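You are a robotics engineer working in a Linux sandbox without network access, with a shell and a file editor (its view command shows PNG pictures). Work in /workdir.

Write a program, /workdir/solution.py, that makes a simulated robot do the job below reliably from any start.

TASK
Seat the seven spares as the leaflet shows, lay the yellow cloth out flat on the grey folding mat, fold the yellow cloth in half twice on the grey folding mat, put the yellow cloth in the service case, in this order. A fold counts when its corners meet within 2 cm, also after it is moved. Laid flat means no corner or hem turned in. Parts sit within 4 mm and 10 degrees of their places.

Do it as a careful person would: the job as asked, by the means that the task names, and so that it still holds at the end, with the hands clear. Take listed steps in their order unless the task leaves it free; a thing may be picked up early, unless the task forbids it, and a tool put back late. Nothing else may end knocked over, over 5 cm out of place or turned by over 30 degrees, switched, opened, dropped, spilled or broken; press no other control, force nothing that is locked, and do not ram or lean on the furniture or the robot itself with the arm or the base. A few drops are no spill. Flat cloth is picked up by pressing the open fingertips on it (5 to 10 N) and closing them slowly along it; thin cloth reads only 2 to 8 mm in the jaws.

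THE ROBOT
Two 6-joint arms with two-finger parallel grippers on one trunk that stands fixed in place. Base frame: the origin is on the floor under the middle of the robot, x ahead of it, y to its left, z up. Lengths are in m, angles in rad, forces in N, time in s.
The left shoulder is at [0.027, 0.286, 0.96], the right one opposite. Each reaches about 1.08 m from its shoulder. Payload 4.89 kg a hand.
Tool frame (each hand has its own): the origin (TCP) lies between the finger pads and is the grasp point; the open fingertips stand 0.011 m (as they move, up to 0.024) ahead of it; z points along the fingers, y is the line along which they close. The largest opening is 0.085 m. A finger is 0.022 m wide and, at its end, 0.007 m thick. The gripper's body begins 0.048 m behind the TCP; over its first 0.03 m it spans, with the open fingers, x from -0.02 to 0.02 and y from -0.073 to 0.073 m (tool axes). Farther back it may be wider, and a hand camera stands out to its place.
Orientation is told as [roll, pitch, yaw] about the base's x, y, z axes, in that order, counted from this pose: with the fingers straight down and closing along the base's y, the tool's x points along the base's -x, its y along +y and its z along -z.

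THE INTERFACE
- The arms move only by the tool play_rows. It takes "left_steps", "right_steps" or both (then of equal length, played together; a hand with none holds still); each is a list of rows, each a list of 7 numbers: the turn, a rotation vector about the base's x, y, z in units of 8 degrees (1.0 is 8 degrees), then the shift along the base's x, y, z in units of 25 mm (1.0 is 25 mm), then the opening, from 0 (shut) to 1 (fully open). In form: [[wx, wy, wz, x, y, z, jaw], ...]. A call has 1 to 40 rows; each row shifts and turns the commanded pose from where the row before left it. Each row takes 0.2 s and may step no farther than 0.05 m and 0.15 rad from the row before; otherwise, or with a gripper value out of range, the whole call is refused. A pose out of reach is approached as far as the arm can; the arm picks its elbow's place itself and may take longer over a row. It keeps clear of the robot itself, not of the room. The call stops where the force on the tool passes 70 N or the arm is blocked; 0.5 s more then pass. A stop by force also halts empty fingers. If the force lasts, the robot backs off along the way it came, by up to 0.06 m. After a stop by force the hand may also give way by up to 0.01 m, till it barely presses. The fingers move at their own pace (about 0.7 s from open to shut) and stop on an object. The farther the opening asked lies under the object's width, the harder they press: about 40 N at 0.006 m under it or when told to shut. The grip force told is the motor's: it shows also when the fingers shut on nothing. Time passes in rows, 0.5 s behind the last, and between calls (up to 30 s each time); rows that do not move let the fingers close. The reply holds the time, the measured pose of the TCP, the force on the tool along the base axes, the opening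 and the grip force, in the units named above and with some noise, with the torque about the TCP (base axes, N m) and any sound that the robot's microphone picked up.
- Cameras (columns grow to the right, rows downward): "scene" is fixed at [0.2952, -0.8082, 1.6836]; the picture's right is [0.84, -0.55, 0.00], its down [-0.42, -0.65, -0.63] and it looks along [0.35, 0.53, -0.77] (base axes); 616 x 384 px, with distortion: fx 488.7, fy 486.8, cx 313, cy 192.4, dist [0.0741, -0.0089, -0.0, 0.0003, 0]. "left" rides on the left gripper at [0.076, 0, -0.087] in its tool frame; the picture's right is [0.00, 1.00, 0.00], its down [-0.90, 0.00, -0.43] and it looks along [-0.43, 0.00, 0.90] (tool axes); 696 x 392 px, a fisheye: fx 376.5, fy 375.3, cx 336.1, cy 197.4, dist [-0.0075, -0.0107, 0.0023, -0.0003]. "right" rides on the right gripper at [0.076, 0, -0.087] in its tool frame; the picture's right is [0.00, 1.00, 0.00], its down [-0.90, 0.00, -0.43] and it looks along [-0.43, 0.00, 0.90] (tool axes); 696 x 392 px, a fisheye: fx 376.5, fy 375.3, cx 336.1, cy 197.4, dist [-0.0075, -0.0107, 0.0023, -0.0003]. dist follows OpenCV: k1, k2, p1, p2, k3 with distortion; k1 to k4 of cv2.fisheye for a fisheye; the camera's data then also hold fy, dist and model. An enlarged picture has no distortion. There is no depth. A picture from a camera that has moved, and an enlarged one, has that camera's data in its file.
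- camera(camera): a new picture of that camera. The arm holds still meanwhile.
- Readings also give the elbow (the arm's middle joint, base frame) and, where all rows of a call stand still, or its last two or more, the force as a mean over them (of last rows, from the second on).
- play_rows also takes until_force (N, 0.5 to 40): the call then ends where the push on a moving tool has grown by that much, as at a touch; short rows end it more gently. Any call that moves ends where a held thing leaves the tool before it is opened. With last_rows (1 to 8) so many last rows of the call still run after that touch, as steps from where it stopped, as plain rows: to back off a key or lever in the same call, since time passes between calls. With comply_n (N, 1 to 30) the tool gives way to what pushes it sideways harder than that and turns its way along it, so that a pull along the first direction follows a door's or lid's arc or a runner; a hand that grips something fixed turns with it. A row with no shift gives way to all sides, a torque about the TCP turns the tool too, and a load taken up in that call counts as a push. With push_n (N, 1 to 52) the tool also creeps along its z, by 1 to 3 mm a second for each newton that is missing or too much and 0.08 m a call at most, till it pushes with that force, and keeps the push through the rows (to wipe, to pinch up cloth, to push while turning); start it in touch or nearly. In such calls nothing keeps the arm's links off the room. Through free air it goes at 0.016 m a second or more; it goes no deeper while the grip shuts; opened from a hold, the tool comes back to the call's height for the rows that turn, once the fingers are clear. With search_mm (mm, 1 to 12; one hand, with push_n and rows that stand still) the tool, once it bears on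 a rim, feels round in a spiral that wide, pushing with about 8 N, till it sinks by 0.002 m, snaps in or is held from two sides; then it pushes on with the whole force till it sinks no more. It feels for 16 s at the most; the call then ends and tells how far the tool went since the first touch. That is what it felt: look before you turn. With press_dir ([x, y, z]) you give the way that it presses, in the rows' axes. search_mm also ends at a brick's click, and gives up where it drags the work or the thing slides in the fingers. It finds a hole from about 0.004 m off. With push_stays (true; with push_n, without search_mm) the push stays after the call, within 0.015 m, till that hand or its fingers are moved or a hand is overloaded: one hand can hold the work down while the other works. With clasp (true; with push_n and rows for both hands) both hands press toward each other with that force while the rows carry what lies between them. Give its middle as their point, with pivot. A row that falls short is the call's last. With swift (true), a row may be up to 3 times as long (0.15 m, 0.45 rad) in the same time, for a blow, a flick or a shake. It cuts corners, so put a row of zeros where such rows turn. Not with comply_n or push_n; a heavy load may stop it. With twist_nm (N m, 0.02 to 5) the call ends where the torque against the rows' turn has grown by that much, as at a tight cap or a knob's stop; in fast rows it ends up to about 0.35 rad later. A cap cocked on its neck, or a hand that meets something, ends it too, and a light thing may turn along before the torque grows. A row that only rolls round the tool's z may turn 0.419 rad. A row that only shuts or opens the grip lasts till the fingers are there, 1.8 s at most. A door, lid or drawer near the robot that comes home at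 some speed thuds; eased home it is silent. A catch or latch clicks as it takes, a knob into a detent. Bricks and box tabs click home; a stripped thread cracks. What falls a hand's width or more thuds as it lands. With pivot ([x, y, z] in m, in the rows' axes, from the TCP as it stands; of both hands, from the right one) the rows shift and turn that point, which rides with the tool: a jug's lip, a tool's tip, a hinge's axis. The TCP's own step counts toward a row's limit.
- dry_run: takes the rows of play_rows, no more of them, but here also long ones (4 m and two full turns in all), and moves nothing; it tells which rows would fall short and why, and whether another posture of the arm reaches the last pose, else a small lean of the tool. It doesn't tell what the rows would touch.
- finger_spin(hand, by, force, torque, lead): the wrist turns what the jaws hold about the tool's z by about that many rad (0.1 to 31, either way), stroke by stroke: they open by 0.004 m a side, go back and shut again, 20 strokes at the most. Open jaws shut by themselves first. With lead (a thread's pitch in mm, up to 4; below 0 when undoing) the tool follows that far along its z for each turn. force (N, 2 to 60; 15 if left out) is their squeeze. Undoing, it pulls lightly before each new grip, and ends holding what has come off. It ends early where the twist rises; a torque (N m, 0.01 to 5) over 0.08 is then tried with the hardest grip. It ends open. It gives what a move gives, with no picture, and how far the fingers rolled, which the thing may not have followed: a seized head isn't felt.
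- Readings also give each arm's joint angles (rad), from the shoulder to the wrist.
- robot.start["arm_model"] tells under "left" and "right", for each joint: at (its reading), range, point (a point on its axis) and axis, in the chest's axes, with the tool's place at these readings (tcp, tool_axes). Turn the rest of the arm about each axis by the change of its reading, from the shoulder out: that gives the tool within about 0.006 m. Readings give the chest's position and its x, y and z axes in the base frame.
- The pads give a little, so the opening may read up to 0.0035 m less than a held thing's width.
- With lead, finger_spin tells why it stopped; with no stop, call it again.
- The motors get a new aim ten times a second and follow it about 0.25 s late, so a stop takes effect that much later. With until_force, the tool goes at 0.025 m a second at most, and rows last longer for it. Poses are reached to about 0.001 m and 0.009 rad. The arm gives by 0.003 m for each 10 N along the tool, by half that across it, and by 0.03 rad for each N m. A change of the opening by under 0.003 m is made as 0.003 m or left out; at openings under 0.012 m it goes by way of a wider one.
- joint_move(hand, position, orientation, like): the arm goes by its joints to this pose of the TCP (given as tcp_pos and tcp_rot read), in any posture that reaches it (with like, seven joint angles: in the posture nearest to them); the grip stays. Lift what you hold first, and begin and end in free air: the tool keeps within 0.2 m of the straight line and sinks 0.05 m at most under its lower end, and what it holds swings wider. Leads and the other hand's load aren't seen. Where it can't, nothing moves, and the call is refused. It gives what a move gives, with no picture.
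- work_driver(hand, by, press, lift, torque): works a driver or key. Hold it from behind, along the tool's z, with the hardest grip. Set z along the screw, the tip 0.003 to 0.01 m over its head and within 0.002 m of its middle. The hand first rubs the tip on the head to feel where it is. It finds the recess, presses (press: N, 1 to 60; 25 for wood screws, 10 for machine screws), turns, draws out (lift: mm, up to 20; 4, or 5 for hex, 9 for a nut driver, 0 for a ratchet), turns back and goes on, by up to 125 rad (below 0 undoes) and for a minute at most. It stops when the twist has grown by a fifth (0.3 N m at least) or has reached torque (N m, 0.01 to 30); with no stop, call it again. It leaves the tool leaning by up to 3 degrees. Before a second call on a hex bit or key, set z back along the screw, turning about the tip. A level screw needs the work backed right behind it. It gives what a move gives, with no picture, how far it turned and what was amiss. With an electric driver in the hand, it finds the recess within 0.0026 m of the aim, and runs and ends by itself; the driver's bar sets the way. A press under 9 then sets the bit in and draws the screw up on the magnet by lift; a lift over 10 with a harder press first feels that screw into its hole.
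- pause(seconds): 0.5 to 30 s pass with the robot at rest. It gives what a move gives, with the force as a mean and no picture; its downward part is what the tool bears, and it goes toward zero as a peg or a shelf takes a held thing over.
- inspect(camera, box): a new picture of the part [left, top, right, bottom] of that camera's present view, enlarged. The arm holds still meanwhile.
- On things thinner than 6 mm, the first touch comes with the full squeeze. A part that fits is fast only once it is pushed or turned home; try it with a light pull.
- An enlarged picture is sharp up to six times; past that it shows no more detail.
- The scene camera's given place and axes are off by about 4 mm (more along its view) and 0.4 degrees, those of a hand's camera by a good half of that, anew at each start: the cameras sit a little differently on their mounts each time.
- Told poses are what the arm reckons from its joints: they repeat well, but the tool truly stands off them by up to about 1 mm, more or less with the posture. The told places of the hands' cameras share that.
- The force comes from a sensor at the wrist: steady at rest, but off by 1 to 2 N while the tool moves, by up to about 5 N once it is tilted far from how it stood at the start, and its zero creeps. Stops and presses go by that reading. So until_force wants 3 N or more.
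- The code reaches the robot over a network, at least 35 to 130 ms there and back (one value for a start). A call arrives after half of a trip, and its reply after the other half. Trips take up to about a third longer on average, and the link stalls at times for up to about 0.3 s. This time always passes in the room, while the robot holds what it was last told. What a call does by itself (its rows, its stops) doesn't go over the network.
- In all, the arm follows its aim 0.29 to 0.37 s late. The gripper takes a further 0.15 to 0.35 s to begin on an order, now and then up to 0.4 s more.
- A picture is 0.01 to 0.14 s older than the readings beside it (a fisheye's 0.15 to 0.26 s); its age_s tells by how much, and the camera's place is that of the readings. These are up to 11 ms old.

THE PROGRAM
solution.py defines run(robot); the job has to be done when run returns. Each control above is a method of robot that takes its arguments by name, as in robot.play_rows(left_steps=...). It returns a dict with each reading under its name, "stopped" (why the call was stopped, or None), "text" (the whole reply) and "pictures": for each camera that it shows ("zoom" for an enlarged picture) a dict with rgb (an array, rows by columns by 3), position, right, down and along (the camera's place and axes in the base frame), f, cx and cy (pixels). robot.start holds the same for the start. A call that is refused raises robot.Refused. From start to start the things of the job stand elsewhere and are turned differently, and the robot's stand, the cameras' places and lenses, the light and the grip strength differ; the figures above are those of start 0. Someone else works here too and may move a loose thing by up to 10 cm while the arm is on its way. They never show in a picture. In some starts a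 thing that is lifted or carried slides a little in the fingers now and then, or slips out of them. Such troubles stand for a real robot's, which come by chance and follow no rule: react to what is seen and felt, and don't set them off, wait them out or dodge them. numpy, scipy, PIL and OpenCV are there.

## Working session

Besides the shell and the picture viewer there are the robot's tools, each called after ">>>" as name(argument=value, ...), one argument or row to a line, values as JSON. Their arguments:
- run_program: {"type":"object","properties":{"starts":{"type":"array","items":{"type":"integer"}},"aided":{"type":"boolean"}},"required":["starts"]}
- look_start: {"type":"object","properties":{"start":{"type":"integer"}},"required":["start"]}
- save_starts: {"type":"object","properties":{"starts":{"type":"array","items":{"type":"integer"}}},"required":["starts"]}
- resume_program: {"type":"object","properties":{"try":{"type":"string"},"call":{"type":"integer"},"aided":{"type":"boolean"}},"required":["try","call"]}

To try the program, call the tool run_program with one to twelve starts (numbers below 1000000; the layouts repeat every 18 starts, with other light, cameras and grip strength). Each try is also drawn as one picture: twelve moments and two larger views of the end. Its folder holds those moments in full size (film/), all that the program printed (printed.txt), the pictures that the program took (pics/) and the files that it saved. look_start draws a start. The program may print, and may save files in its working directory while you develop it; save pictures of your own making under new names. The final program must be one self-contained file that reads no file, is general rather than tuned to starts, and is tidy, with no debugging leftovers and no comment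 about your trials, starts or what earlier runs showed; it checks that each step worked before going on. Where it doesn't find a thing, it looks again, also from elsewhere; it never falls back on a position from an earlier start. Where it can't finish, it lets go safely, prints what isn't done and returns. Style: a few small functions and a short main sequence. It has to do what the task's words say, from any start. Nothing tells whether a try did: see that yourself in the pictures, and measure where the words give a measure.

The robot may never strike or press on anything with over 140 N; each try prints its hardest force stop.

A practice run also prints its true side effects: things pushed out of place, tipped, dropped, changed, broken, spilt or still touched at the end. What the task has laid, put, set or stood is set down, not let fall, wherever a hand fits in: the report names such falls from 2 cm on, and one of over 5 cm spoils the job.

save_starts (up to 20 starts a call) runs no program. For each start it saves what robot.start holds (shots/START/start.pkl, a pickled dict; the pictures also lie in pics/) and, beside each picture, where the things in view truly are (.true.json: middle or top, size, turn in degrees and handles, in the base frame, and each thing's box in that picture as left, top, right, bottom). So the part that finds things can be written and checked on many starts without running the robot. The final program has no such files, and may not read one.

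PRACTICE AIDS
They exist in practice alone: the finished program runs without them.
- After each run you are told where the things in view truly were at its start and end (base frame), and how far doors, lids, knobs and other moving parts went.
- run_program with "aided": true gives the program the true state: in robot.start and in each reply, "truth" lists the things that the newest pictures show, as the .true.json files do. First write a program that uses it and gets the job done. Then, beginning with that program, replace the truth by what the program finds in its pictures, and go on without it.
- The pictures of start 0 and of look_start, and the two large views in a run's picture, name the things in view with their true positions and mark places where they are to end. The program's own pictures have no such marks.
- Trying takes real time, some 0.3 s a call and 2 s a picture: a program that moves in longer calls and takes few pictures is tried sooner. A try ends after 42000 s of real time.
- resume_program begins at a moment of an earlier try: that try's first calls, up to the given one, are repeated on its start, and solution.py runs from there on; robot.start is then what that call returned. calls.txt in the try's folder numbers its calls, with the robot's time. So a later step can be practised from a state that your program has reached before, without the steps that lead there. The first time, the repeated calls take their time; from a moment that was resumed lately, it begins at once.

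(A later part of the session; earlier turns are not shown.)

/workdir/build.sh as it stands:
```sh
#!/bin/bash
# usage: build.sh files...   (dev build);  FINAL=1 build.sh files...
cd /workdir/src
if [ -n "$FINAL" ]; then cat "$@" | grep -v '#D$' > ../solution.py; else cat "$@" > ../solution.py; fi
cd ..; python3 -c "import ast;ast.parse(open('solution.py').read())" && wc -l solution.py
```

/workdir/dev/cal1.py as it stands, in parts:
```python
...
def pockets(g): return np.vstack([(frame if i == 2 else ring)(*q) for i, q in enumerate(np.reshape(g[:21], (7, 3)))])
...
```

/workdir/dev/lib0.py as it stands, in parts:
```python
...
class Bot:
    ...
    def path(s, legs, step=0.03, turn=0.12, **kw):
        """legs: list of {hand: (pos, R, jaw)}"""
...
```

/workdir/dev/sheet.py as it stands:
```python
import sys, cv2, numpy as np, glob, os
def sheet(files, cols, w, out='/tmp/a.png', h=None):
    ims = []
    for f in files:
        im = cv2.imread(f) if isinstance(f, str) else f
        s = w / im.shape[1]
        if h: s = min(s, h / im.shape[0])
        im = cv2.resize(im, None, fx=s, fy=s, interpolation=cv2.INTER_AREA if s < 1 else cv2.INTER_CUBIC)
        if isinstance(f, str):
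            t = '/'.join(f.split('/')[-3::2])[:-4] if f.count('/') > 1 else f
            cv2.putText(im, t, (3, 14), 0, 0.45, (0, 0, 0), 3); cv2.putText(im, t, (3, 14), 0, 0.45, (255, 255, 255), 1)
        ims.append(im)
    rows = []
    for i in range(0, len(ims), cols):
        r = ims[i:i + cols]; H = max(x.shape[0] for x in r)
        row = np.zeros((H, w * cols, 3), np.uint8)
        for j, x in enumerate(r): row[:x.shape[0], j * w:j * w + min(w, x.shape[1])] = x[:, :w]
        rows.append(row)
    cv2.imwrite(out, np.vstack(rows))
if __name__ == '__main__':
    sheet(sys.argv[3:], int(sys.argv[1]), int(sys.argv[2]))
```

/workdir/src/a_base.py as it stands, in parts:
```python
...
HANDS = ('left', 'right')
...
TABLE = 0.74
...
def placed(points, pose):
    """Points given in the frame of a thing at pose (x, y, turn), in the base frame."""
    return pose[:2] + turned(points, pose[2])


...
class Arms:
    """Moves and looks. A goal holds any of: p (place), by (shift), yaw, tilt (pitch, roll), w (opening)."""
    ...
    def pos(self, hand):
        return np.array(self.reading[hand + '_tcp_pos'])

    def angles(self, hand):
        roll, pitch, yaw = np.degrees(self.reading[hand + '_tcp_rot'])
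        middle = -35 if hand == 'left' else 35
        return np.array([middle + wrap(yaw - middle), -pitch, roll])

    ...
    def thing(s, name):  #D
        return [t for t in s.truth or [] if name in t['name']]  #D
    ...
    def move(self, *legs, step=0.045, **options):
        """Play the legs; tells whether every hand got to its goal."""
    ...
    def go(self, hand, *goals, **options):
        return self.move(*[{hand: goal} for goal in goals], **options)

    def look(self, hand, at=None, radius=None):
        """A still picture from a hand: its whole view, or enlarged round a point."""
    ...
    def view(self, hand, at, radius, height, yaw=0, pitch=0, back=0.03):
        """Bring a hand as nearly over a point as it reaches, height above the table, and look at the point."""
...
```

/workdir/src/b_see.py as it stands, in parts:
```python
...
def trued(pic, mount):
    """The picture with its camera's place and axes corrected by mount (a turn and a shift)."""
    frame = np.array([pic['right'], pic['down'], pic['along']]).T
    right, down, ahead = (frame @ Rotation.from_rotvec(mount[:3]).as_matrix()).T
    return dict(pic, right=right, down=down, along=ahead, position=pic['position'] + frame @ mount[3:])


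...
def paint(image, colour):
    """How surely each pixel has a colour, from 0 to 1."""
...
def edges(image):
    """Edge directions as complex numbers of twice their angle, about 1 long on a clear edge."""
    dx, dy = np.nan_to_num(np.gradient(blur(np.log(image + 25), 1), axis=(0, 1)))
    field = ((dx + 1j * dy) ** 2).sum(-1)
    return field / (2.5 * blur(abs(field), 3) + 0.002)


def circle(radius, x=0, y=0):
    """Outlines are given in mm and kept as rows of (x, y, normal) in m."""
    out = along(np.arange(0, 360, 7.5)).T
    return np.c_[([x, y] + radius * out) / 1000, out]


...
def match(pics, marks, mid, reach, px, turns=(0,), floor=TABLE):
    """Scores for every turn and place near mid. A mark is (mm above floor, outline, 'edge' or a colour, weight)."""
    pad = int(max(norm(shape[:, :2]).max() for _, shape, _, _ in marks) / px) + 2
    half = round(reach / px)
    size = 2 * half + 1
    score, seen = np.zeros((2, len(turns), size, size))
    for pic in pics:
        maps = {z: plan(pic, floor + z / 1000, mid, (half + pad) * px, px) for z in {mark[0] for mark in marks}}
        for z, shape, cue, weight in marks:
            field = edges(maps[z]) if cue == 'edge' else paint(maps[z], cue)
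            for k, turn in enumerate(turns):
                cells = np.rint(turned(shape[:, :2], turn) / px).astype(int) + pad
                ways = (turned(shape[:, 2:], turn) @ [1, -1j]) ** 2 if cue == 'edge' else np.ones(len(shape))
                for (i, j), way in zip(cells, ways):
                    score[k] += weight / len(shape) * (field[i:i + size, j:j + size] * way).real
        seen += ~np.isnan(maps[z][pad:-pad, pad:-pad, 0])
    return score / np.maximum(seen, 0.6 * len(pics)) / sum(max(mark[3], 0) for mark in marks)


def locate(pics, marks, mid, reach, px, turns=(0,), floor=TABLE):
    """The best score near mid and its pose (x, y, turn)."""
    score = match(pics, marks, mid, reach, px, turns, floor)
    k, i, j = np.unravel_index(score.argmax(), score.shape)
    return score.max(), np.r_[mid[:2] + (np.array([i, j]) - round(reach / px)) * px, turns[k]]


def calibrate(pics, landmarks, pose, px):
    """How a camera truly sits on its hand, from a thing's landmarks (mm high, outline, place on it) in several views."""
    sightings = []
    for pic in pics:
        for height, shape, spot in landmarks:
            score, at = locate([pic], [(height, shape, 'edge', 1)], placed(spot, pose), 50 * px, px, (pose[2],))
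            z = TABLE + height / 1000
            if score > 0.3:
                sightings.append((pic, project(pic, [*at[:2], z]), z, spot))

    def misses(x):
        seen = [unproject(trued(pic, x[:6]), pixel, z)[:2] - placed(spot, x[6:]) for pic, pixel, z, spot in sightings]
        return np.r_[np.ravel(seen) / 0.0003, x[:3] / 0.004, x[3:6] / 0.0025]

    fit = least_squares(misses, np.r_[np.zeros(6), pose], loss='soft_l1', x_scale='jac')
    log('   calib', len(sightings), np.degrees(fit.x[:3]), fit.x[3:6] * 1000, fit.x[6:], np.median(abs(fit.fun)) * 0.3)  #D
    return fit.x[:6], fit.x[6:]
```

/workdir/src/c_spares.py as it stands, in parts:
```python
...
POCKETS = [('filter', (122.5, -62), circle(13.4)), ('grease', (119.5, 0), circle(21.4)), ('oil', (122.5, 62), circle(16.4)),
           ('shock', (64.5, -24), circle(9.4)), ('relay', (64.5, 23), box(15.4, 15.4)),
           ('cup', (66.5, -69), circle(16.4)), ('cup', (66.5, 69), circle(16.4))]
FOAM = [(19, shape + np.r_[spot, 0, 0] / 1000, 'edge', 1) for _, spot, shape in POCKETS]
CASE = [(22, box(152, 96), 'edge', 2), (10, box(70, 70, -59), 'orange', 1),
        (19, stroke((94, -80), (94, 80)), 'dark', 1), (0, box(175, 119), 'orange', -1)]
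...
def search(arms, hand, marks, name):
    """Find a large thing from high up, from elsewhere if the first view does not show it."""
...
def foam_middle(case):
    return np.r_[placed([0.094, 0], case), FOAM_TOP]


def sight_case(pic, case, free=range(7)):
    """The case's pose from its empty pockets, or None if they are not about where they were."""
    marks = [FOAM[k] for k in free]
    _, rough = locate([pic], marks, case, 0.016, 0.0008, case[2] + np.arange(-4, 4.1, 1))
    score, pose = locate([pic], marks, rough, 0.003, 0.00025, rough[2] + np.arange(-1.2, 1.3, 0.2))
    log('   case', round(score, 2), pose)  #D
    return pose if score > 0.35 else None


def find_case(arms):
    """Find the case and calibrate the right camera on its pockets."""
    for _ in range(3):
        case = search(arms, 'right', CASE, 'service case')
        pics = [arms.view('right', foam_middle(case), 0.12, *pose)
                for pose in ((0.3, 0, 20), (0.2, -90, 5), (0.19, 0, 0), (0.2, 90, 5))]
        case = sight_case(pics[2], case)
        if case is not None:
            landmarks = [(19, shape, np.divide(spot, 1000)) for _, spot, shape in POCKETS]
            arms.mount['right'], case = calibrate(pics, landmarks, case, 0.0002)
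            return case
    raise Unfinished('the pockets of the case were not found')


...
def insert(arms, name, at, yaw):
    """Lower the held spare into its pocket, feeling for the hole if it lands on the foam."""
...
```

```bash
cd /workdir; cut -c1-230 runs/016_start17/log.txt | head -60; echo; cut -c1-200 runs/016_start13/log.txt; echo; cut -c1-200 runs/016_start4/log.txt | head -42
```

```text
   search service case 0.8161080074642062 [ 0.47  -0.157  0.   ]
   case 0.37 [ 0.4679 -0.1517 -0.2   ]
   calib 28 [0.1136 0.3166 0.0443] [-0.1428  3.24   -2.2363] [ 0.4702 -0.1509  0.0374] 0.25559933378886046
   spare filter 0.81 [ 0.4848 -0.4973]
   spare relay 0.79 [ 0.5616 -0.4745]
   spare oil 0.7 [ 0.4776 -0.2933]
   spare shock 0.57 [ 0.6516 -0.3797]
   spare grease 0.51 [ 0.3816 -0.3521]
   spare cup 0.5 [ 0.5676 -0.3905]
   spare cup 0.49 [ 0.6216 -0.2825]
   sight 31 filter 0.95 [ 0.4868 -0.4965  0.    ] [([0.485, -0.496, 0.764], 0)]
 34   52s(  49) grip     right p=[ 0.4868 -0.4963  0.7904] a=[ 0. -0.  0.] w=0.0232 F=[-0.6  0.1  2. ] g=20
 35   54s(  50) lifted   right p=[ 0.4865 -0.4963  0.8955] a=[ 0. -0. -0.] w=0.0232 F=[-0.9 -0.4  0.9] g=20
     in hand [(array([-0.0015,  0.0001, -0.0262]), 1)]
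 40   60s(  58) carried  right p=[ 0.5757 -0.1514  0.8954] a=[-0. -0.  0.] w=0.0232 F=[-0.8  0.3  0.9] g=20
     in hand [(array([-0.0027,  0.0004, -0.0254]), 0)] [[0.47, -0.15, 0.752]]
   case 0.52 [ 0.471  -0.1506 -0.1626]
 44   67s(  67) down 11.8 right p=[ 0.5929 -0.2125  0.8064] a=[-0.  0. -0.] w=0.0232 F=[-0.2 -0.3 -3.3] g=20
 45   85s(  95) search 0.2 right p=[ 0.5961 -0.2072  0.7948] a=[ 1. -0.  0.] w=0.0232 F=[-5.2  1.2  7.7] g=20
clock: 84.6
left_tcp_pos: [0.4215, 0.4001, 1.2]
left_tcp_rot: [0.001, 0.0, 0.0]
left_ft_force: [0.1, -0.4, -0.1]
left_mean force: [0.08, -0.37, -0.03]
left_wrist_torque: [0.05, 0.01, -0.01]
left_width: 0.0853
left_finger_force: 0.1
left_joint angles: [-0.323, -0.353, 0.0, 1.71, 1.358, 1.573, -0.323]
left_elbow: [-0.0771, 0.3671, 1.3591]
right_tcp_pos: [0.5961, -0.2072, 0.7948]
right_tcp_rot: [0.00
   sight 49 filter 0.53 [ 0.5956 -0.2072  0.    ] [([0.592, -0.207, 0.771], 7)]
SEAT 0 filter 0 False
   spare relay 0.81 [ 0.5628 -0.4743]
   spare oil 0.7 [ 0.4776 -0.2931]
   spare shock 0.58 [ 0.6516 -0.3795]
   spare grease 0.52 [ 0.3816 -0.3519]
   spare cup 0.5 [ 0.5676 -0.3903]
   spare cup 0.48 [ 0.6216 -0.2823]
   spare filter 0.31 [ 0.7644 -0.0219]
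   spare relay 0.76 [ 0.5624 -0.4752]
   spare oil 0.63 [ 0.4772 -0.2928]
   spare grease 0.53 [ 0.3812 -0.3516]
   spare cup 0.49 [ 0.5672 -0.3912]
   spare cup 0.49 [ 0.6212 -0.2832]
   spare filter 0.33 [ 0.5972 -0.2016]
   spare shock 0.27 [ 0.6512 -0.3804]
   spare relay 0.82 [ 0.5624 -0.4743]
   spare oil 0.74 [ 0.4772 -0.2943]
   spare shock 0.64 [ 0.6512 -0.3795]
   spare cup 0.55 [ 0.5684 -0.3903]
   spare grease 0.51 [ 0.38   -0.3519]
   spare cup 0.49 [ 0.6224 -0.2823]
   spare filter 0.42 [ 0.5984 -0.2019]
   sight 79 filter 0.5 [ 0.5994 -0.2082  0.    ] [([0.592, -0.207, 0.771], 7)]
 82  147s( 156) grip     right p=[ 0.5996 -0.208   0.7913] a=[0. 0. 0.] w=0.0232 F=[-1.8 -0.2  1.1] g=20
 83  149s( 158) lifted   right p=[ 0.5988 -0.2081  0.8957] a=[ 0.  0. -1.] w=0.0232 F=[-0.7 -0.8 -4.6] g=20
     in hand [(array([-0.0073,  0.0006, -0.0212]), 3)]
 88  152s( 165) carried  right p=[ 0.5743 -0.1506  0.8958] a=[ 0. -0.  1.] w=0.0237 F=[-0.7 -0.7 -3.9] g=20
     in hand [(array([-0.0065,  0.0007, -0.0214]), 2)] [[0.447, -0.105, 0.81]]

   search service case 0.7684980037142253 [ 0.704 -0.106  0.   ]
   case 0.29 [ 0.7152 -0.0991 -0.4   ]
   search service case 0.7694783583422852 [ 0.704 -0.106  0.   ]
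   case 0.29 [ 0.7149 -0.0993 -0.    ]
   search service case 0.7673706266953834 [ 0.704 -0.106  0.   ]
   case 0.29 [ 0.7152 -0.0993 -0.    ]
 49   71s(  61) end      right p=[ 0.7975 -0.1533  0.9404] a=[90.  5. -0.] w=0.0853 F=[-0.2  1.  -0.3] g=0

   search service case 0.7826355658471561 [ 0.719 -0.298  0.   ]
   case 0.37 [ 0.7188 -0.299   0.4   ]
   calib 28 [ 0.158  -0.391  -0.0586] [-0.9235  2.7557 -3.2874] [ 0.7204 -0.3016  0.0944] 0.2924367263412164
   spare filter 0.83 [ 0.7856 -0.4812]
   spare shock 0.78 [ 0.7364 -0.558 ]
   spare oil 0.78 [ 0.5876 -0.4836]
   spare relay 0.76 [ 0.794 -0.648]
   spare cup 0.63 [ 0.6584 -0.6672]
   spare grease 0.56 [ 0.8948 -0.4692]
   spare cup 0.56 [ 0.668 -0.474]
   sight 31 filter 1.02 [ 0.7858 -0.4817  0.    ] [([0.785, -0.481, 0.764], 0)]
 34   49s(  44) grip     right p=[ 0.7852 -0.4819  0.791 ] a=[ 0. -0.  0.] w=0.0238 F=[-0.1  0.   3.4] g=18
 35   51s(  46) lifted   right p=[ 0.7852 -0.4815  0.8949] a=[ 0. -0.  0.] w=0.0238 F=[ 0.2  0.1 -0.2] g=18
     in hand [(array([-0.0004,  0.0005, -0.0259]), 0)]
 40   55s(  52) carried  right p=[ 0.8242 -0.3025  0.8953] a=[-0.  0.  0.] w=0.0238 F=[ 0.  -0.4 -0.2] g=18
     in hand [(array([-0.0002,  0.0004, -0.0263]), 1)] [[0.72, -0.3, 0.752]]
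   case 0.6 [ 0.7201 -0.3014  0.0944]
 44   63s(  60) down 12.9 right p=[ 0.8426 -0.3626  0.8075] a=[-0.  0.  0.] w=0.0238 F=[ 0.5  0.2 -1.5] g=18
  STOPPED 45 stopped in row 3 (right hand): it sank and bears again, or is held from two sides; the commanded pose is now the measured one
 45   69s(  67) search 4.0 right p=[ 0.8406 -0.3631  0.7986] a=[-0. -0.  0.] w=0.0238 F=[ 0.1 -0.3 -2.9] g=18
clock: 68.7
left_tcp_pos: [0.4199, 0.3999, 1.2002]
left_tcp_rot: [0.0, 0.0, 0.0]
left_ft_force: [-0.4, -0.4, 0.2]
left_mean force: [-0.52, -0.51, 0.25]
left_wrist_torque: [0.05, -0.05, 0.0]
left_width: 0.0853
left_finger_force: 0.0
left_joint angles: [-0.325, -0.356, 0.0, 1.712, 1.354, 1.571, -0.325]
left_elbow: [-0.0778, 0.3661, 1.3579]
right_tcp_pos: [0.8406, -0.3631, 0.7986]
right_tcp_rot: [0.0
   sight 49 filter 0.47 [ 0.8412 -0.3629  0.    ] [([0.841, -0.362, 0.772], 1)]
SEAT 0 filter 0 True
   sight 52 grease 0.77 [ 0.8943 -0.4697  0.    ] [([0.892, -0.469, 0.762], 0)]
 55   81s(  76) grip     right p=[ 0.8944 -0.4694  0.786 ] a=[0. 0. 0.] w=0.0407 F=[-0.2 -0.2  0.6] g=18
 56   82s(  78) lifted   right p=[ 0.8944 -0.4693  0.8897] a=[ 0. -0.  0.] w=0.0407 F=[-0.1  0.  -0.6] g=18
     in hand [(array([-0.0023,  0.0003, -0.0238]), 0)]
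 61   86s(  83) carried  right p=[ 0.824  -0.3013  0.8904] a=[ 0. -0.  0.] w=0.0407 F=[ 0.  -0.1  0. ] g=18
     in hand [(array([-0.0021,  0.0003, -0.0235]), 0)] [[0.72, -0.3, 0.752]]
   case 0.55 [ 0.7204 -0.3016  0.0944]
 65   94s(  91) down -0.2 right p=[ 0.8403 -0.3014  0.7898] a=[-50.  -0.  -0.] w=0.0407 F=[-0.5  0.2  1. ] g=18
```

View /workdir/runs/016_start17/film.png

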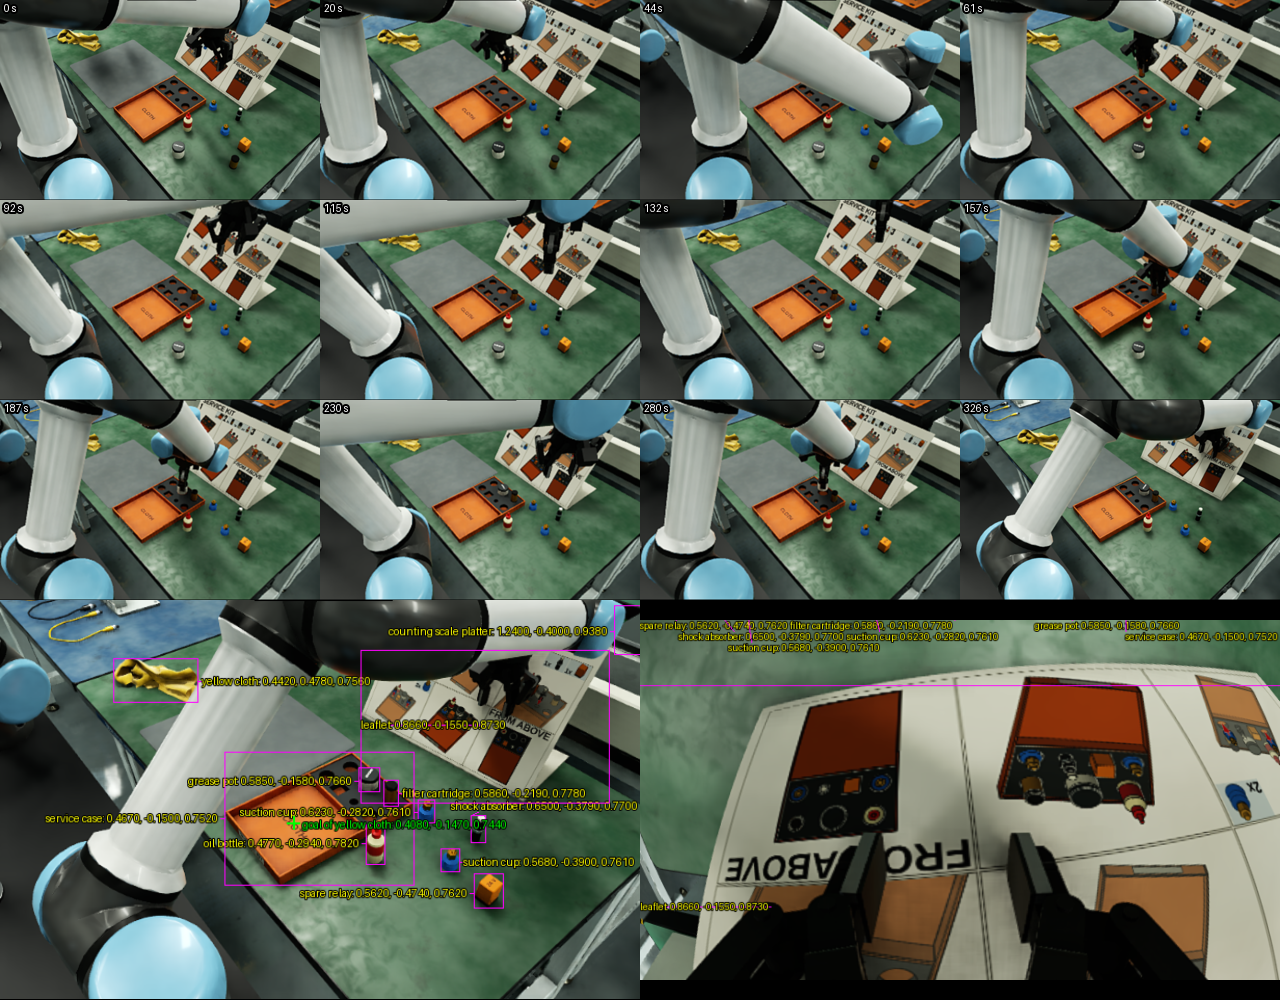

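```bash
cd /workdir; for s in 1 4; do grep -E "down|search [0-9]|in hand|grip|SEAT" runs/016_start$s/log.txt | cut -c1-130 | awk '/in hand/{c++; if(c%2==1) next} {print}'; done; grep -h "shut" runs/010_start2/log.txt | head -2; python3 dev/sheet.py 7 280 $(ls runs/016_start1/h_*.jpg | awk 'NR%2==1') $(ls runs/016_start1/h_*.jpg | awk 'NR%2==0')
```

```text
 34   52s(  49) grip     right p=[ 0.6203 -0.3805  0.7901] a=[ 0. -0. -0.] w=0.0232 F=[-0.3 -0.1  0.5] g=19
     in hand [(array([-0.0013,  0.0008, -0.0258]), 0)] [[0.77, -0.15, 0.752]]
 44   66s(  65) down 11.9 right p=[ 0.8936 -0.2116  0.8065] a=[ 0. -0.  0.] w=0.0232 F=[ 0.5 -0.2 -0.8] g=19
 45   69s(  71) search 0.8 right p=[ 0.894  -0.2121  0.7954] a=[ 0. -0.  0.] w=0.0232 F=[ 0.1 -0.5 -0.8] g=18
SEAT 0 filter 0 True
 55   82s(  81) grip     right p=[ 0.6547 -0.2962  0.7865] a=[ 0. -0. -0.] w=0.0400 F=[0.1 0.1 0. ] g=19
     in hand [(array([-0.0022,  0.0011, -0.0238]), 0)] [[0.77, -0.15, 0.752]]
 65   97s(  99) down 16.4 right p=[ 0.8906 -0.1477  0.8064] a=[-50.  -0.   0.] w=0.0400 F=[ 0.2 -0.8  1.1] g=19
 66  102s( 106) search 0.3 right p=[ 0.8908 -0.1502  0.7903] a=[-50.   1.  -0.] w=0.0400 F=[-0.4 -0.4  1.1] g=19
SEAT 1 grease 0 True
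 76  116s( 117) grip     right p=[ 0.9421 -0.3176  0.7926] a=[ 0.  0. -0.] w=0.0288 F=[0.  0.1 0.8] g=18
     in hand [(array([-0.0027,  0.0005, -0.0096]), 0)] [[0.77, -0.15, 0.752]]
 86  131s( 136) down 15.6 right p=[ 0.8933 -0.086   0.8126] a=[-60.  -0.   0.] w=0.0288 F=[0.  0.  1.7] g=19
SEAT 2 oil 0 True
 97  153s( 156) grip     right p=[ 0.7224 -0.433   0.7985] a=[ 0. -0.  0.] w=0.0161 F=[-0.7  0.6  3.1] g=19
     in hand [(array([-0.0012,  0.001 , -0.0277]), 0)] [[0.77, -0.15, 0.752]]
107  166s( 173) down 0.4 right p=[ 0.8348 -0.1727  0.8025] a=[0. 0. 0.] w=0.0161 F=[0.  0.  1.1] g=19
SEAT 3 shock 0 True
117  180s( 183) grip     right p=[ 0.6759 -0.4881  0.7876] a=[-25.  -0.   0.] w=0.0221 F=[-0.1  0.1  0.6] g=0
SEAT 4 relay 0 False
133  206s( 206) grip     right p=[ 0.6423 -0.4142  0.7881] a=[-22.  -0.  -0.] w=0.0281 F=[0.1 0.4 0.2] g=23
     in hand [(array([ 0.0005,  0.0004, -0.0268]), 1)] [[0.77, -0.149, 0.752]]
143  223s( 228) down 1.0 right p=[ 0.835  -0.1252  0.7923] a=[-90.  -0.  -0.] w=0.0281 F=[-0.1  0.1  0.6] g=23
SEAT 4 relay 1 True
153  240s( 243) grip     right p=[ 0.7695 -0.3087  0.7899] a=[-0.  0. -0.] w=0.0131 F=[-0.4  0.2  0.5] g=9
     in hand [(array([-0.0187, -0.2773, -0.1338]), 0), (array([-0.0007,  0.0007, -0.0278]), 2)] [[0.77, -0.149, 0.752]]
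163  253s( 259) down 14.5 right p=[ 0.8378 -0.2172  0.8086] a=[-80.  -0.   0.] w=0.0131 F=[-0.4 -0.2  0.4] g=9
SEAT 5 cup 0 True
174  274s( 278) grip     right p=[ 0.8555 -0.4232  0.7906] a=[ 0. -0.  0.] w=0.0136 F=[-0.6  0.4  0.7] g=7
     in hand [(array([-0.0012, -0.0001, -0.0285]), 3), (array([-0.0382, -0.0681, -0.1305]), 0)] [[0.77, -0.149, 0.752]]
184  289s( 296) down 14.1 right p=[ 0.8372 -0.0781  0.8082] a=[-60.  -0.   0.] w=0.0136 F=[ 0.3 -0.2  0.2] g=7
SEAT 6 cup 0 True
 34   49s(  44) grip     right p=[ 0.7852 -0.4819  0.791 ] a=[ 0. -0.  0.] w=0.0238 F=[-0.1  0.   3.4] g=18
     in hand [(array([-0.0002,  0.0004, -0.0263]), 1)] [[0.72, -0.3, 0.752]]
 44   63s(  60) down 12.9 right p=[ 0.8426 -0.3626  0.8075] a=[-0.  0.  0.] w=0.0238 F=[ 0.5  0.2 -1.5] g=18
 45   69s(  67) search 4.0 right p=[ 0.8406 -0.3631  0.7986] a=[-0. -0.  0.] w=0.0238 F=[ 0.1 -0.3 -2.9] g=18
SEAT 0 filter 0 True
 55   81s(  76) grip     right p=[ 0.8944 -0.4694  0.786 ] a=[0. 0. 0.] w=0.0407 F=[-0.2 -0.2  0.6] g=18
     in hand [(array([-0.0021,  0.0003, -0.0235]), 0)] [[0.72, -0.3, 0.752]]
 65   94s(  91) down -0.2 right p=[ 0.8403 -0.3014  0.7898] a=[-50.  -0.  -0.] w=0.0407 F=[-0.5  0.2  1. ] g=18
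SEAT 1 grease 0 True
 75  108s( 102) grip     right p=[ 0.5888 -0.4822  0.7927] a=[ 0. -0.  0.] w=0.0295 F=[-0.3 -0.1  0.6] g=18
     in hand [(array([-0.001 ,  0.0008, -0.0107]), 0)] [[0.72, -0.3, 0.752]]
 85  122s( 118) down -0.4 right p=[ 0.843  -0.2387  0.7966] a=[-60.  -0.   0.] w=0.0295 F=[-0.3  0.1  1. ] g=18
SEAT 2 oil 0 True
 95  138s( 130) grip     right p=[ 0.7366 -0.5581  0.7985] a=[-0. -0.  0.] w=0.0158 F=[0.5 0.1 1. ] g=19
     in hand [(array([-0.001 ,  0.0003, -0.0275]), 0)] [[0.72, -0.3, 0.752]]
105  151s( 146) down 0.3 right p=[ 0.7863 -0.3253  0.8024] a=[1. 0. 0.] w=0.0158 F=[-0.7  0.   1. ] g=19
SEAT 3 shock 0 True
115  166s( 158) grip     right p=[ 0.7944 -0.6487  0.7874] a=[37. -0.  0.] w=0.0281 F=[-0.1  0.1  0.6] g=18
     in hand [(array([ 0.0002,  0.0004, -0.0252]), 1)] [[0.72, -0.3, 0.752]]
125  180s( 174) down 0.3 right p=[ 0.785  -0.2779  0.7916] a=[-90.   0.   0.] w=0.0281 F=[ 0.1 -0.1  1. ] g=17
SEAT 4 relay 0 True
135  198s( 185) grip     right p=[ 0.6583 -0.6673  0.7907] a=[ 0. -0. -0.] w=0.0137 F=[-0.4 -0.2  0.7] g=8
     in hand [(array([-0.1565, -0.1697, -0.1337]), 0), (array([-0.0015,  0.0003, -0.0297]), 0)] [[0.72, -0.3, 0.752]]
145  214s( 204) down 0.9 right p=[ 0.7868 -0.3703  0.795 ] a=[-80.  -0.  -0.] w=0.0137 F=[0.  0.2 1.1] g=9
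SEAT 5 cup 0 True
155  228s( 217) grip     right p=[ 0.6685 -0.4736  0.7904] a=[-0.  0. -0.] w=0.0137 F=[-0.1  0.2  0.5] g=8
     in hand [(array([-0.0009,  0.0004, -0.029 ]), 1), (array([-0.0389, -0.0676, -0.13  ]), 0)] [[0.72, -0.3, 0.752]]
165  240s( 233) down 0.3 right p=[ 0.787  -0.2315  0.7944] a=[ 0. -0.  0.] w=0.0137 F=[-0.1  0.7  1.2] g=8
SEAT 6 cup 0 True
  5   12s(  46) shut     left  p=[0.6153 0.34   0.7667] a=[-0. -0.  0.] w=0.0041 F=[-0.8  0.4  6.7] g=6
 13   36s( 148) shut     left  p=[0.582  0.1363 0.7697] a=[70.  0.  0.] w=0.0031 F=[ 0.7 -0.3  7. ] g=6
```

View /tmp/a.png

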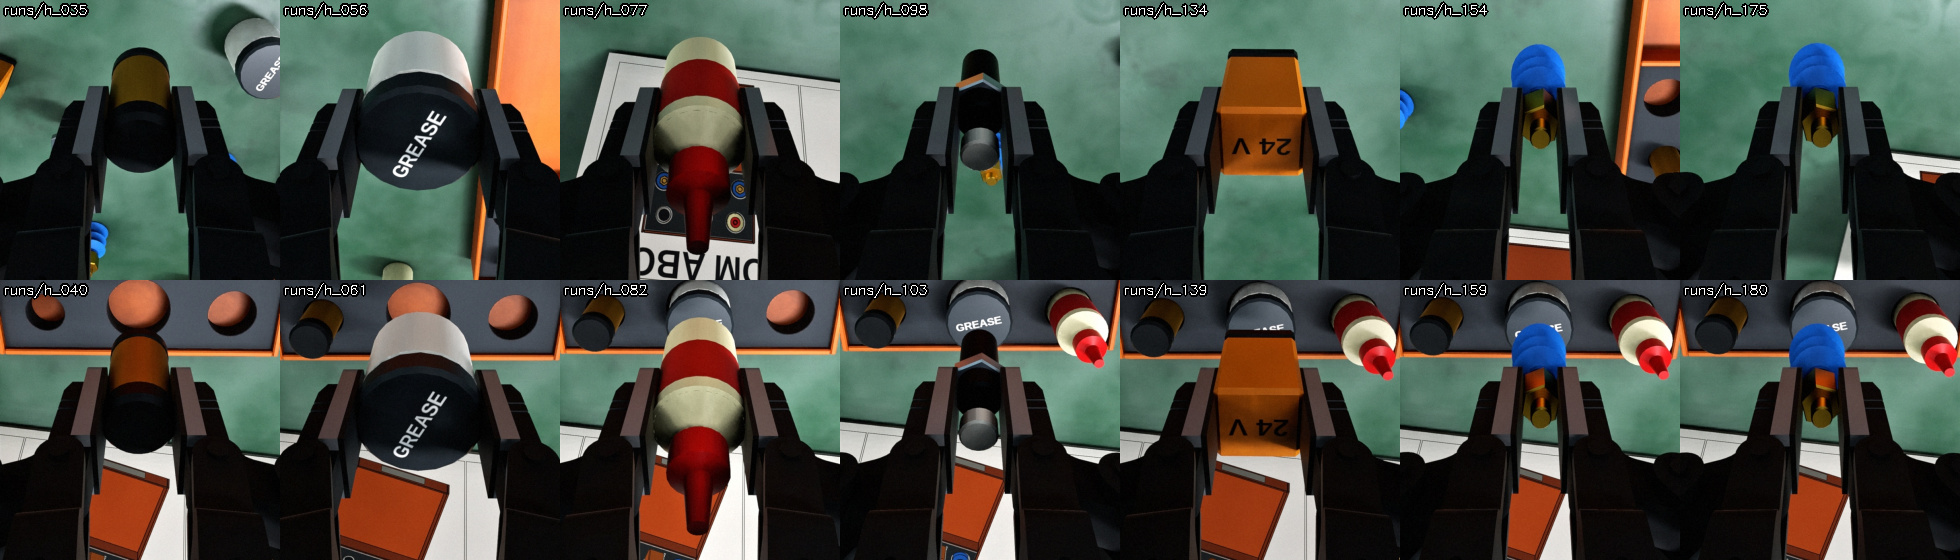

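```bash
cd /workdir; cat > src/m_cal.py <<'E'


def run(robot):
    arms = Arms(robot)
    arms.move({hand: dict(by=[0, 0, TABLE + 0.46 - arms.pos(hand)[2]]) for hand in HANDS})
    arms.go('left', dict(p=[0.42, 0.4, TABLE + 0.46], yaw=0))
    case = search(arms, 'right', CASE, 'service case'); m = foam_middle(case); D = []
    for h, yaws in (0.3, (-90, 0, 90)), (0.2, (90, 45, 0, -45, -90)), (0.125, (-90, -45, 0, 45, 90)):
        for yaw in yaws:
            p = [m[0] - 0.03, m[1], TABLE + h]
            arms.go('right', dict(p=p, yaw=yaw, tilt=(0, 0)))
            D.append((arms.look('right', m, 0.11), arms.pos('right'), arms.angles('right')))
    for pitch in 15, 30:
        D.append((arms.view('right', m, 0.11, 0.15, 0, pitch), arms.pos('right'), arms.angles('right')))
    arms.go('right', dict(p=[m[0] - 0.17, m[1], TABLE + 0.1], yaw=0, w=0.0))
    F = [(arms.look('right', arms.pos('right'), 0.03), arms.pos('right'), arms.angles('right'))]
    pickle.dump((D, F, case, arms.thing('service')), open('cal.pkl', 'wb'))
E
./build.sh a_base.py b_see.py c_spares.py m_cal.py
```

```text
521 solution.py
```

>>> run_program(
  starts=[1,17,13,4],
  aided=true,
)

```text
start 1: the program ran to its end; ended at 64 s after 55 calls; force stops 0; side effects: none; picture: runs/017_start1/film.png
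truly, at the start (base frame, m): oil bottle middle [0.94, -0.318, 0.782], turned -106.0 degrees; grease pot middle [0.653, -0.298, 0.762], turned 153.0 degrees; filter cartridge middle [0.619, -0.382, 0.764], turned -80.0 degrees; spare relay middle [0.674, -0.489, 0.762], turned -115.0 degrees; shock absorber middle [0.721, -0.434, 0.77], turned 25.0 degrees; suction cup middle [0.855, -0.425, 0.761], turned -136.0 degrees; suction cup middle [0.769, -0.311, 0.761], turned -42.0 degrees; yellow cloth middle [0.759, 0.424, 0.756], its own corners [[0.757, 0.506, 0.741], [0.727, 0.438, 0.742], [0.779, 0.29, 0.743], [0.815, 0.422, 0.741]], 22% lying open; grey folding mat top [0.788, 0.143, 0.742], turned -90.0 degrees; case top [0.711, -0.15, 0.744], turned -90.0 degrees; service case middle [0.77, -0.15, 0.752], turned -90.0 degrees
truly, at the end (base frame, m): oil bottle middle [0.94, -0.318, 0.782], turned -106.0 degrees; grease pot middle [0.653, -0.298, 0.762], turned 153.0 degrees; filter cartridge middle [0.619, -0.382, 0.764], turned -80.0 degrees; spare relay middle [0.674, -0.489, 0.762], turned -115.0 degrees; shock absorber middle [0.721, -0.434, 0.77], turned 25.0 degrees; suction cup middle [0.855, -0.425, 0.761], turned -136.0 degrees; suction cup middle [0.769, -0.311, 0.761], turned -42.0 degrees; yellow cloth middle [0.759, 0.424, 0.756], its own corners [[0.757, 0.506, 0.741], [0.727, 0.438, 0.742], [0.779, 0.29, 0.743], [0.815, 0.422, 0.741]], 22% lying open; grey folding mat top [0.788, 0.143, 0.742], turned -90.0 degrees; case top [0.711, -0.15, 0.744], turned -90.0 degrees; service case middle [0.77, -0.15, 0.752], turned -90.0 degrees; leaflet middle [1.109, -0.19, 0.873], turned -98.0 degrees

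start 17: the program ran to its end; ended at 65 s after 55 calls; force stops 0; side effects: none; picture: runs/017_start17/film.png
truly, at the start (base frame, m): oil bottle middle [0.477, -0.294, 0.782], turned -4.0 degrees; grease pot middle [0.381, -0.353, 0.762], turned -58.0 degrees; filter cartridge middle [0.485, -0.496, 0.764], turned 82.0 degrees; spare relay middle [0.562, -0.474, 0.762], turned 3.0 degrees; shock absorber middle [0.65, -0.379, 0.77], turned -166.0 degrees; suction cup middle [0.568, -0.39, 0.761], turned 111.0 degrees; suction cup middle [0.623, -0.282, 0.761], turned -71.0 degrees; yellow cloth middle [0.442, 0.478, 0.756], its own corners [[0.406, 0.552, 0.741], [0.406, 0.464, 0.743], [0.455, 0.348, 0.741], [0.505, 0.466, 0.747]], 23% lying open; grey folding mat top [0.488, 0.143, 0.742], turned -90.0 degrees; case top [0.411, -0.15, 0.744], turned -90.0 degrees; service case middle [0.47, -0.15, 0.752], turned -90.0 degrees; leaflet middle [0.81, -0.159, 0.873], turned -91.0 degrees
truly, at the end (base frame, m): oil bottle middle [0.477, -0.294, 0.782], turned -4.0 degrees; grease pot middle [0.381, -0.353, 0.762], turned -58.0 degrees; filter cartridge middle [0.485, -0.496, 0.764], turned 82.0 degrees; spare relay middle [0.562, -0.474, 0.762], turned 3.0 degrees; shock absorber middle [0.65, -0.379, 0.77], turned -166.0 degrees; suction cup middle [0.568, -0.39, 0.761], turned 111.0 degrees; suction cup middle [0.623, -0.282, 0.761], turned -71.0 degrees; yellow cloth middle [0.442, 0.478, 0.756], its own corners [[0.406, 0.552, 0.741], [0.406, 0.464, 0.743], [0.455, 0.348, 0.741], [0.505, 0.466, 0.747]], 23% lying open; grey folding mat top [0.488, 0.143, 0.742], turned -90.0 degrees; case top [0.411, -0.15, 0.744], turned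 -90.0 degrees; service case middle [0.47, -0.15, 0.752], turned -90.0 degrees; leaflet middle [0.81, -0.159, 0.873], turned -91.0 degrees

start 13: the program ran to its end; ended at 61 s after 55 calls; force stops 0; side effects: none; picture: runs/017_start13/film.png
truly, at the start (base frame, m): oil bottle middle [0.629, -0.302, 0.782], turned 110.0 degrees; grease pot middle [0.757, -0.445, 0.762], turned -88.0 degrees; filter cartridge middle [0.938, -0.156, 0.764], turned -130.0 degrees; spare relay middle [0.847, -0.306, 0.762], turned -53.0 degrees; shock absorber middle [0.693, -0.402, 0.77], turned -120.0 degrees; suction cup middle [0.921, -0.241, 0.761], turned -131.0 degrees; suction cup middle [0.77, -0.298, 0.761], turned 11.0 degrees; yellow cloth middle [0.667, 0.476, 0.757], its own corners [[0.698, 0.539, 0.741], [0.663, 0.471, 0.741], [0.618, 0.352, 0.748], [0.591, 0.523, 0.741]], 27% lying open; grey folding mat top [0.738, 0.193, 0.742], turned -90.0 degrees; case top [0.661, -0.1, 0.744], turned -90.0 degrees; service case middle [0.72, -0.1, 0.752], turned -90.0 degrees
truly, at the end (base frame, m): oil bottle middle [0.629, -0.302, 0.782], turned 110.0 degrees; grease pot middle [0.757, -0.445, 0.762], turned -88.0 degrees; filter cartridge middle [0.938, -0.156, 0.764], turned -130.0 degrees; spare relay middle [0.847, -0.306, 0.762], turned -53.0 degrees; shock absorber middle [0.693, -0.402, 0.77], turned -120.0 degrees; suction cup middle [0.921, -0.241, 0.761], turned -131.0 degrees; suction cup middle [0.77, -0.298, 0.761], turned 11.0 degrees; yellow cloth middle [0.667, 0.476, 0.757], its own corners [[0.698, 0.539, 0.741], [0.663, 0.471, 0.741], [0.618, 0.352, 0.748], [0.591, 0.523, 0.741]], 27% lying open; grey folding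 mat top [0.738, 0.193, 0.742], turned -90.0 degrees; case top [0.661, -0.1, 0.744], turned -90.0 degrees; service case middle [0.72, -0.1, 0.752], turned -90.0 degrees; leaflet middle [1.079, -0.041, 0.873], turned -88.0 degrees

start 4: the program ran to its end; ended at 60 s after 55 calls; force stops 0; side effects: none; picture: runs/017_start4/film.png
truly, at the start (base frame, m): oil bottle middle [0.587, -0.482, 0.782], turned -54.0 degrees; grease pot middle [0.892, -0.469, 0.762], turned 78.0 degrees; filter cartridge middle [0.785, -0.481, 0.764], turned -173.0 degrees; spare relay middle [0.793, -0.647, 0.762], turned -53.0 degrees; shock absorber middle [0.735, -0.557, 0.77], turned -1.0 degrees; suction cup middle [0.668, -0.472, 0.761], turned 156.0 degrees; suction cup middle [0.657, -0.666, 0.761], turned 96.0 degrees; yellow cloth middle [0.782, 0.294, 0.756], its own corners [[0.777, 0.376, 0.741], [0.751, 0.291, 0.742], [0.762, 0.162, 0.743], [0.717, 0.314, 0.746]], 24% lying open; grey folding mat top [0.738, -0.007, 0.742], turned -90.0 degrees; case top [0.661, -0.3, 0.744], turned -90.0 degrees; service case middle [0.72, -0.3, 0.752], turned -90.0 degrees
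truly, at the end (base frame, m): oil bottle middle [0.587, -0.482, 0.782], turned -54.0 degrees; grease pot middle [0.892, -0.469, 0.762], turned 78.0 degrees; filter cartridge middle [0.785, -0.481, 0.764], turned -173.0 degrees; spare relay middle [0.793, -0.647, 0.762], turned -53.0 degrees; shock absorber middle [0.735, -0.557, 0.77], turned -1.0 degrees; suction cup middle [0.668, -0.472, 0.761], turned 156.0 degrees; suction cup middle [0.657, -0.666, 0.761], turned 96.0 degrees; yellow cloth middle [0.782, 0.294, 0.756], its own corners [[0.777, 0.376, 0.741], [0.751, 0.291, 0.742], [0.762, 0.162, 0.743], [0.717, 0.314, 0.746]], 24% lying open; grey folding mat top [0.738, -0.007, 0.742], turned -90.0 degrees; case top [0.661, -0.3, 0.744], turned -90.0 degrees; service case middle [0.72, -0.3, 0.752], turned -90.0 degrees; leaflet middle [1.071, -0.297, 0.873], turned -80.0 degrees
```

```bash
cd /workdir; python3 - <<'E'
import re
s=open('src/b_see.py').read()
s=s.replace('''def circle(radius''','''def foam_only(image):
    """One channel in which the foam's top stands out from both the dark walls and the orange floors of its pockets."""
    shade = image[..., 2:] - 0.55 * image[..., :1]
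    return 100 * np.clip(shade / np.median(np.r_[shade[shade > 8], 25]), 0.4, 1.3)


def circle(radius''')
s=s.replace('''            field = edges(maps[z]) if cue == 'edge' else paint(maps[z], cue)
''','''            if (z, cue) not in fields:
                image = foam_only(maps[z]) if cue == 'rim' else maps[z]
                fields[z, cue] = edges(image) if cue in ('edge', 'rim') else paint(image, cue)
            field = fields[z, cue]
''').replace("** 2 if cue == 'edge' else np.ones","** 2 if np.iscomplexobj(field) else np.ones").replace('''        for z, shape, cue, weight in marks:
''','''        fields = {}
        for z, shape, cue, weight in marks:
''').replace("outline, 'edge' or a colour, weight","outline, 'edge', 'rim' or colour, weight")
s=s.replace('''landmarks (mm high, outline, place on it)''','''landmarks (mark, place on it)''').replace('''        for height, shape, spot in landmarks:
            score, at = locate([pic], [(height, shape, 'edge', 1)], placed(spot, pose), 50 * px, px, (pose[2],))
            z = TABLE + height / 1000''','''        for mark, spot in landmarks:
            score, at = locate([pic], [mark], placed(spot, pose), 50 * px, px, (pose[2],))
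            z = TABLE + mark[0] / 1000''')
open('src/b_see.py','w').write(s)
s=open('src/c_spares.py').read()
s=s.replace("/ 1000, 'edge', 1) for _, spot","/ 1000, 'rim', 1) for _, spot").replace("[(19, shape, np.divide(spot, 1000))","[((19, shape, 'rim', 1), np.divide(spot, 1000))")
open('src/c_spares.py','w').write(s)
E
./build.sh a_base.py b_see.py c_spares.py m_cal.py; cat > dev/t3.py <<'E'
import sys, glob; sys.path.insert(0, '.')
import solution as S
from solution import *
S.log = print
np.set_printoptions(precision=2)
LM = [((19, shape, 'rim', 1), np.divide(spot, 1000)) for _, spot, shape in POCKETS]
for f in sorted(glob.glob('runs/017_*/cal.pkl')):
    D, F, case, tr = pickle.load(open(f, 'rb')); print(f)
    case = sight_case(D[5][0], case); c = np.array(tr[0]['centre'][:2])
    for sel in (range(15), (1, 3, 5, 7, 13), (8, 10, 12, 0, 1, 2)):
        mount, pose = calibrate([D[i][0] for i in sel], LM, case, 0.0002)
        E = []
        for pic, p, a in D:
            sc, q = locate([trued(pic, mount)], FOAM, pose, 0.004, 0.0002, pose[2] + np.arange(-0.6, 0.7, 0.2))
            E.append((placed([0.094, 0], q) - placed([0.094, 0], pose)) * 1000)
        print('     off truth', (pose[:2] - c) * 1000, 'rms', np.std(E, 0), 'max', np.abs(E).max(0))
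        if sel == range(15): print('     ', ' '.join('%.1f,%.1f' % tuple(e) for e in E))
E
python3 dev/t3.py
```

```text
531 solution.py
runs/017_start1/cal.pkl
   case 0.08 [ 0.75 -0.14  0.  ]Traceback (most recent call last):
  File "/workdir/dev/t3.py", line 11, in <module>
    mount, pose = calibrate([D[i][0] for i in sel], LM, case, 0.0002)
                  ~~~~~~~~~^^^^^^^^^^^^^^^^^^^^^^^^^^^^^^^^^^^^^^^^^^
  File "/workdir/solution.py", line 299, in calibrate
    score, at = locate([pic], [mark], placed(spot, pose), 50 * px, px, (pose[2],))
                                      ~~~~~~^^^^^^^^^^^^
  File "/workdir/solution.py", line 52, in placed
    return pose[:2] + turned(points, pose[2])
           ~~~~^^^^
TypeError: 'NoneType' object is not subscriptable
```

```bash
cd /workdir; sed -i 's/locate(\[pic\], marks, case, 0.016, 0.0008, case\[2\] + np.arange(-4, 4.1, 1))/locate([pic], marks, case, 0.04, 0.0008, case[2] + np.arange(-6, 6.1, 1))/' src/c_spares.py; ./build.sh a_base.py b_see.py c_spares.py m_cal.py; grep search runs/017_*/log.txt; python3 dev/t3.py
```

```text
531 solution.py
runs/017_start1/log.txt:   search service case 0.8837731191888429 [ 0.77  -0.151  0.   ]
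runs/017_start13/log.txt:   search service case 0.7635198901104229 [ 0.713 -0.106  0.   ]
runs/017_start17/log.txt:   search service case 0.8161080074642062 [ 0.47  -0.157  0.   ]
runs/017_start4/log.txt:   search service case 0.7788276186523316 [ 0.719 -0.298  0.   ]
runs/017_start1/cal.pkl
   case 0.18 [ 0.73 -0.18  7.2 ]Traceback (most recent call last):
  File "/workdir/dev/t3.py", line 11, in <module>
    mount, pose = calibrate([D[i][0] for i in sel], LM, case, 0.0002)
                  ~~~~~~~~~^^^^^^^^^^^^^^^^^^^^^^^^^^^^^^^^^^^^^^^^^^
  File "/workdir/solution.py", line 299, in calibrate
    score, at = locate([pic], [mark], placed(spot, pose), 50 * px, px, (pose[2],))
                                      ~~~~~~^^^^^^^^^^^^
  File "/workdir/solution.py", line 52, in placed
    return pose[:2] + turned(points, pose[2])
           ~~~~^^^^
TypeError: 'NoneType' object is not subscriptable
```

```bash
cd /workdir; sed -i 's/np.gradient(blur(np.log(image + 25), 1), axis/np.gradient(np.atleast_3d(blur(np.log(image + 25), 1)), axis/' src/b_see.py; ./build.sh a_base.py b_see.py c_spares.py m_cal.py; python3 dev/t3.py
```

```text
531 solution.py
runs/017_start1/cal.pkl
   case 0.86 [ 0.77 -0.15 -0.2 ]
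   calib 105 [-0.11 -0.11 -0.08] [ 1.03 -0.82 -0.14] [ 0.77 -0.15 -0.21] 0.1796712392617139
     off truth [0.42 1.15] rms [0.19 0.31] max [0.4 0.6]
      -0.2,0.6 0.0,0.4 0.2,0.6 0.0,0.2 -0.2,0.0 0.0,-0.2 -0.2,0.0 0.2,0.2 0.2,-0.2 0.2,-0.2 0.0,-0.2 -0.2,-0.4 -0.2,-0.4 0.0,0.0 0.4,0.0
   calib 35 [-0.15 -0.27 -0.14] [ 1.82 -1.03 -0.09] [ 0.77 -0.15 -0.17] 0.09650275411621224
     off truth [0.47 1.14] rms [0.27 0.29] max [0.6 0.8]
   calib 42 [-0.12 -0.09 -0.1 ] [ 0.94 -0.83 -0.39] [ 0.77 -0.15 -0.21] 0.19398672857524893
     off truth [0.44 1.34] rms [0.19 0.29] max [0.4 0.6]
runs/017_start13/cal.pkl
   case 0.3 [ 0.72 -0.1  -0.  ]Traceback (most recent call last):
  File "/workdir/dev/t3.py", line 11, in <module>
    mount, pose = calibrate([D[i][0] for i in sel], LM, case, 0.0002)
                  ~~~~~~~~~^^^^^^^^^^^^^^^^^^^^^^^^^^^^^^^^^^^^^^^^^^
  File "/workdir/solution.py", line 299, in calibrate
    score, at = locate([pic], [mark], placed(spot, pose), 50 * px, px, (pose[2],))
                                      ~~~~~~^^^^^^^^^^^^
  File "/workdir/solution.py", line 52, in placed
    return pose[:2] + turned(points, pose[2])
           ~~~~^^^^
TypeError: 'NoneType' object is not subscriptable
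```

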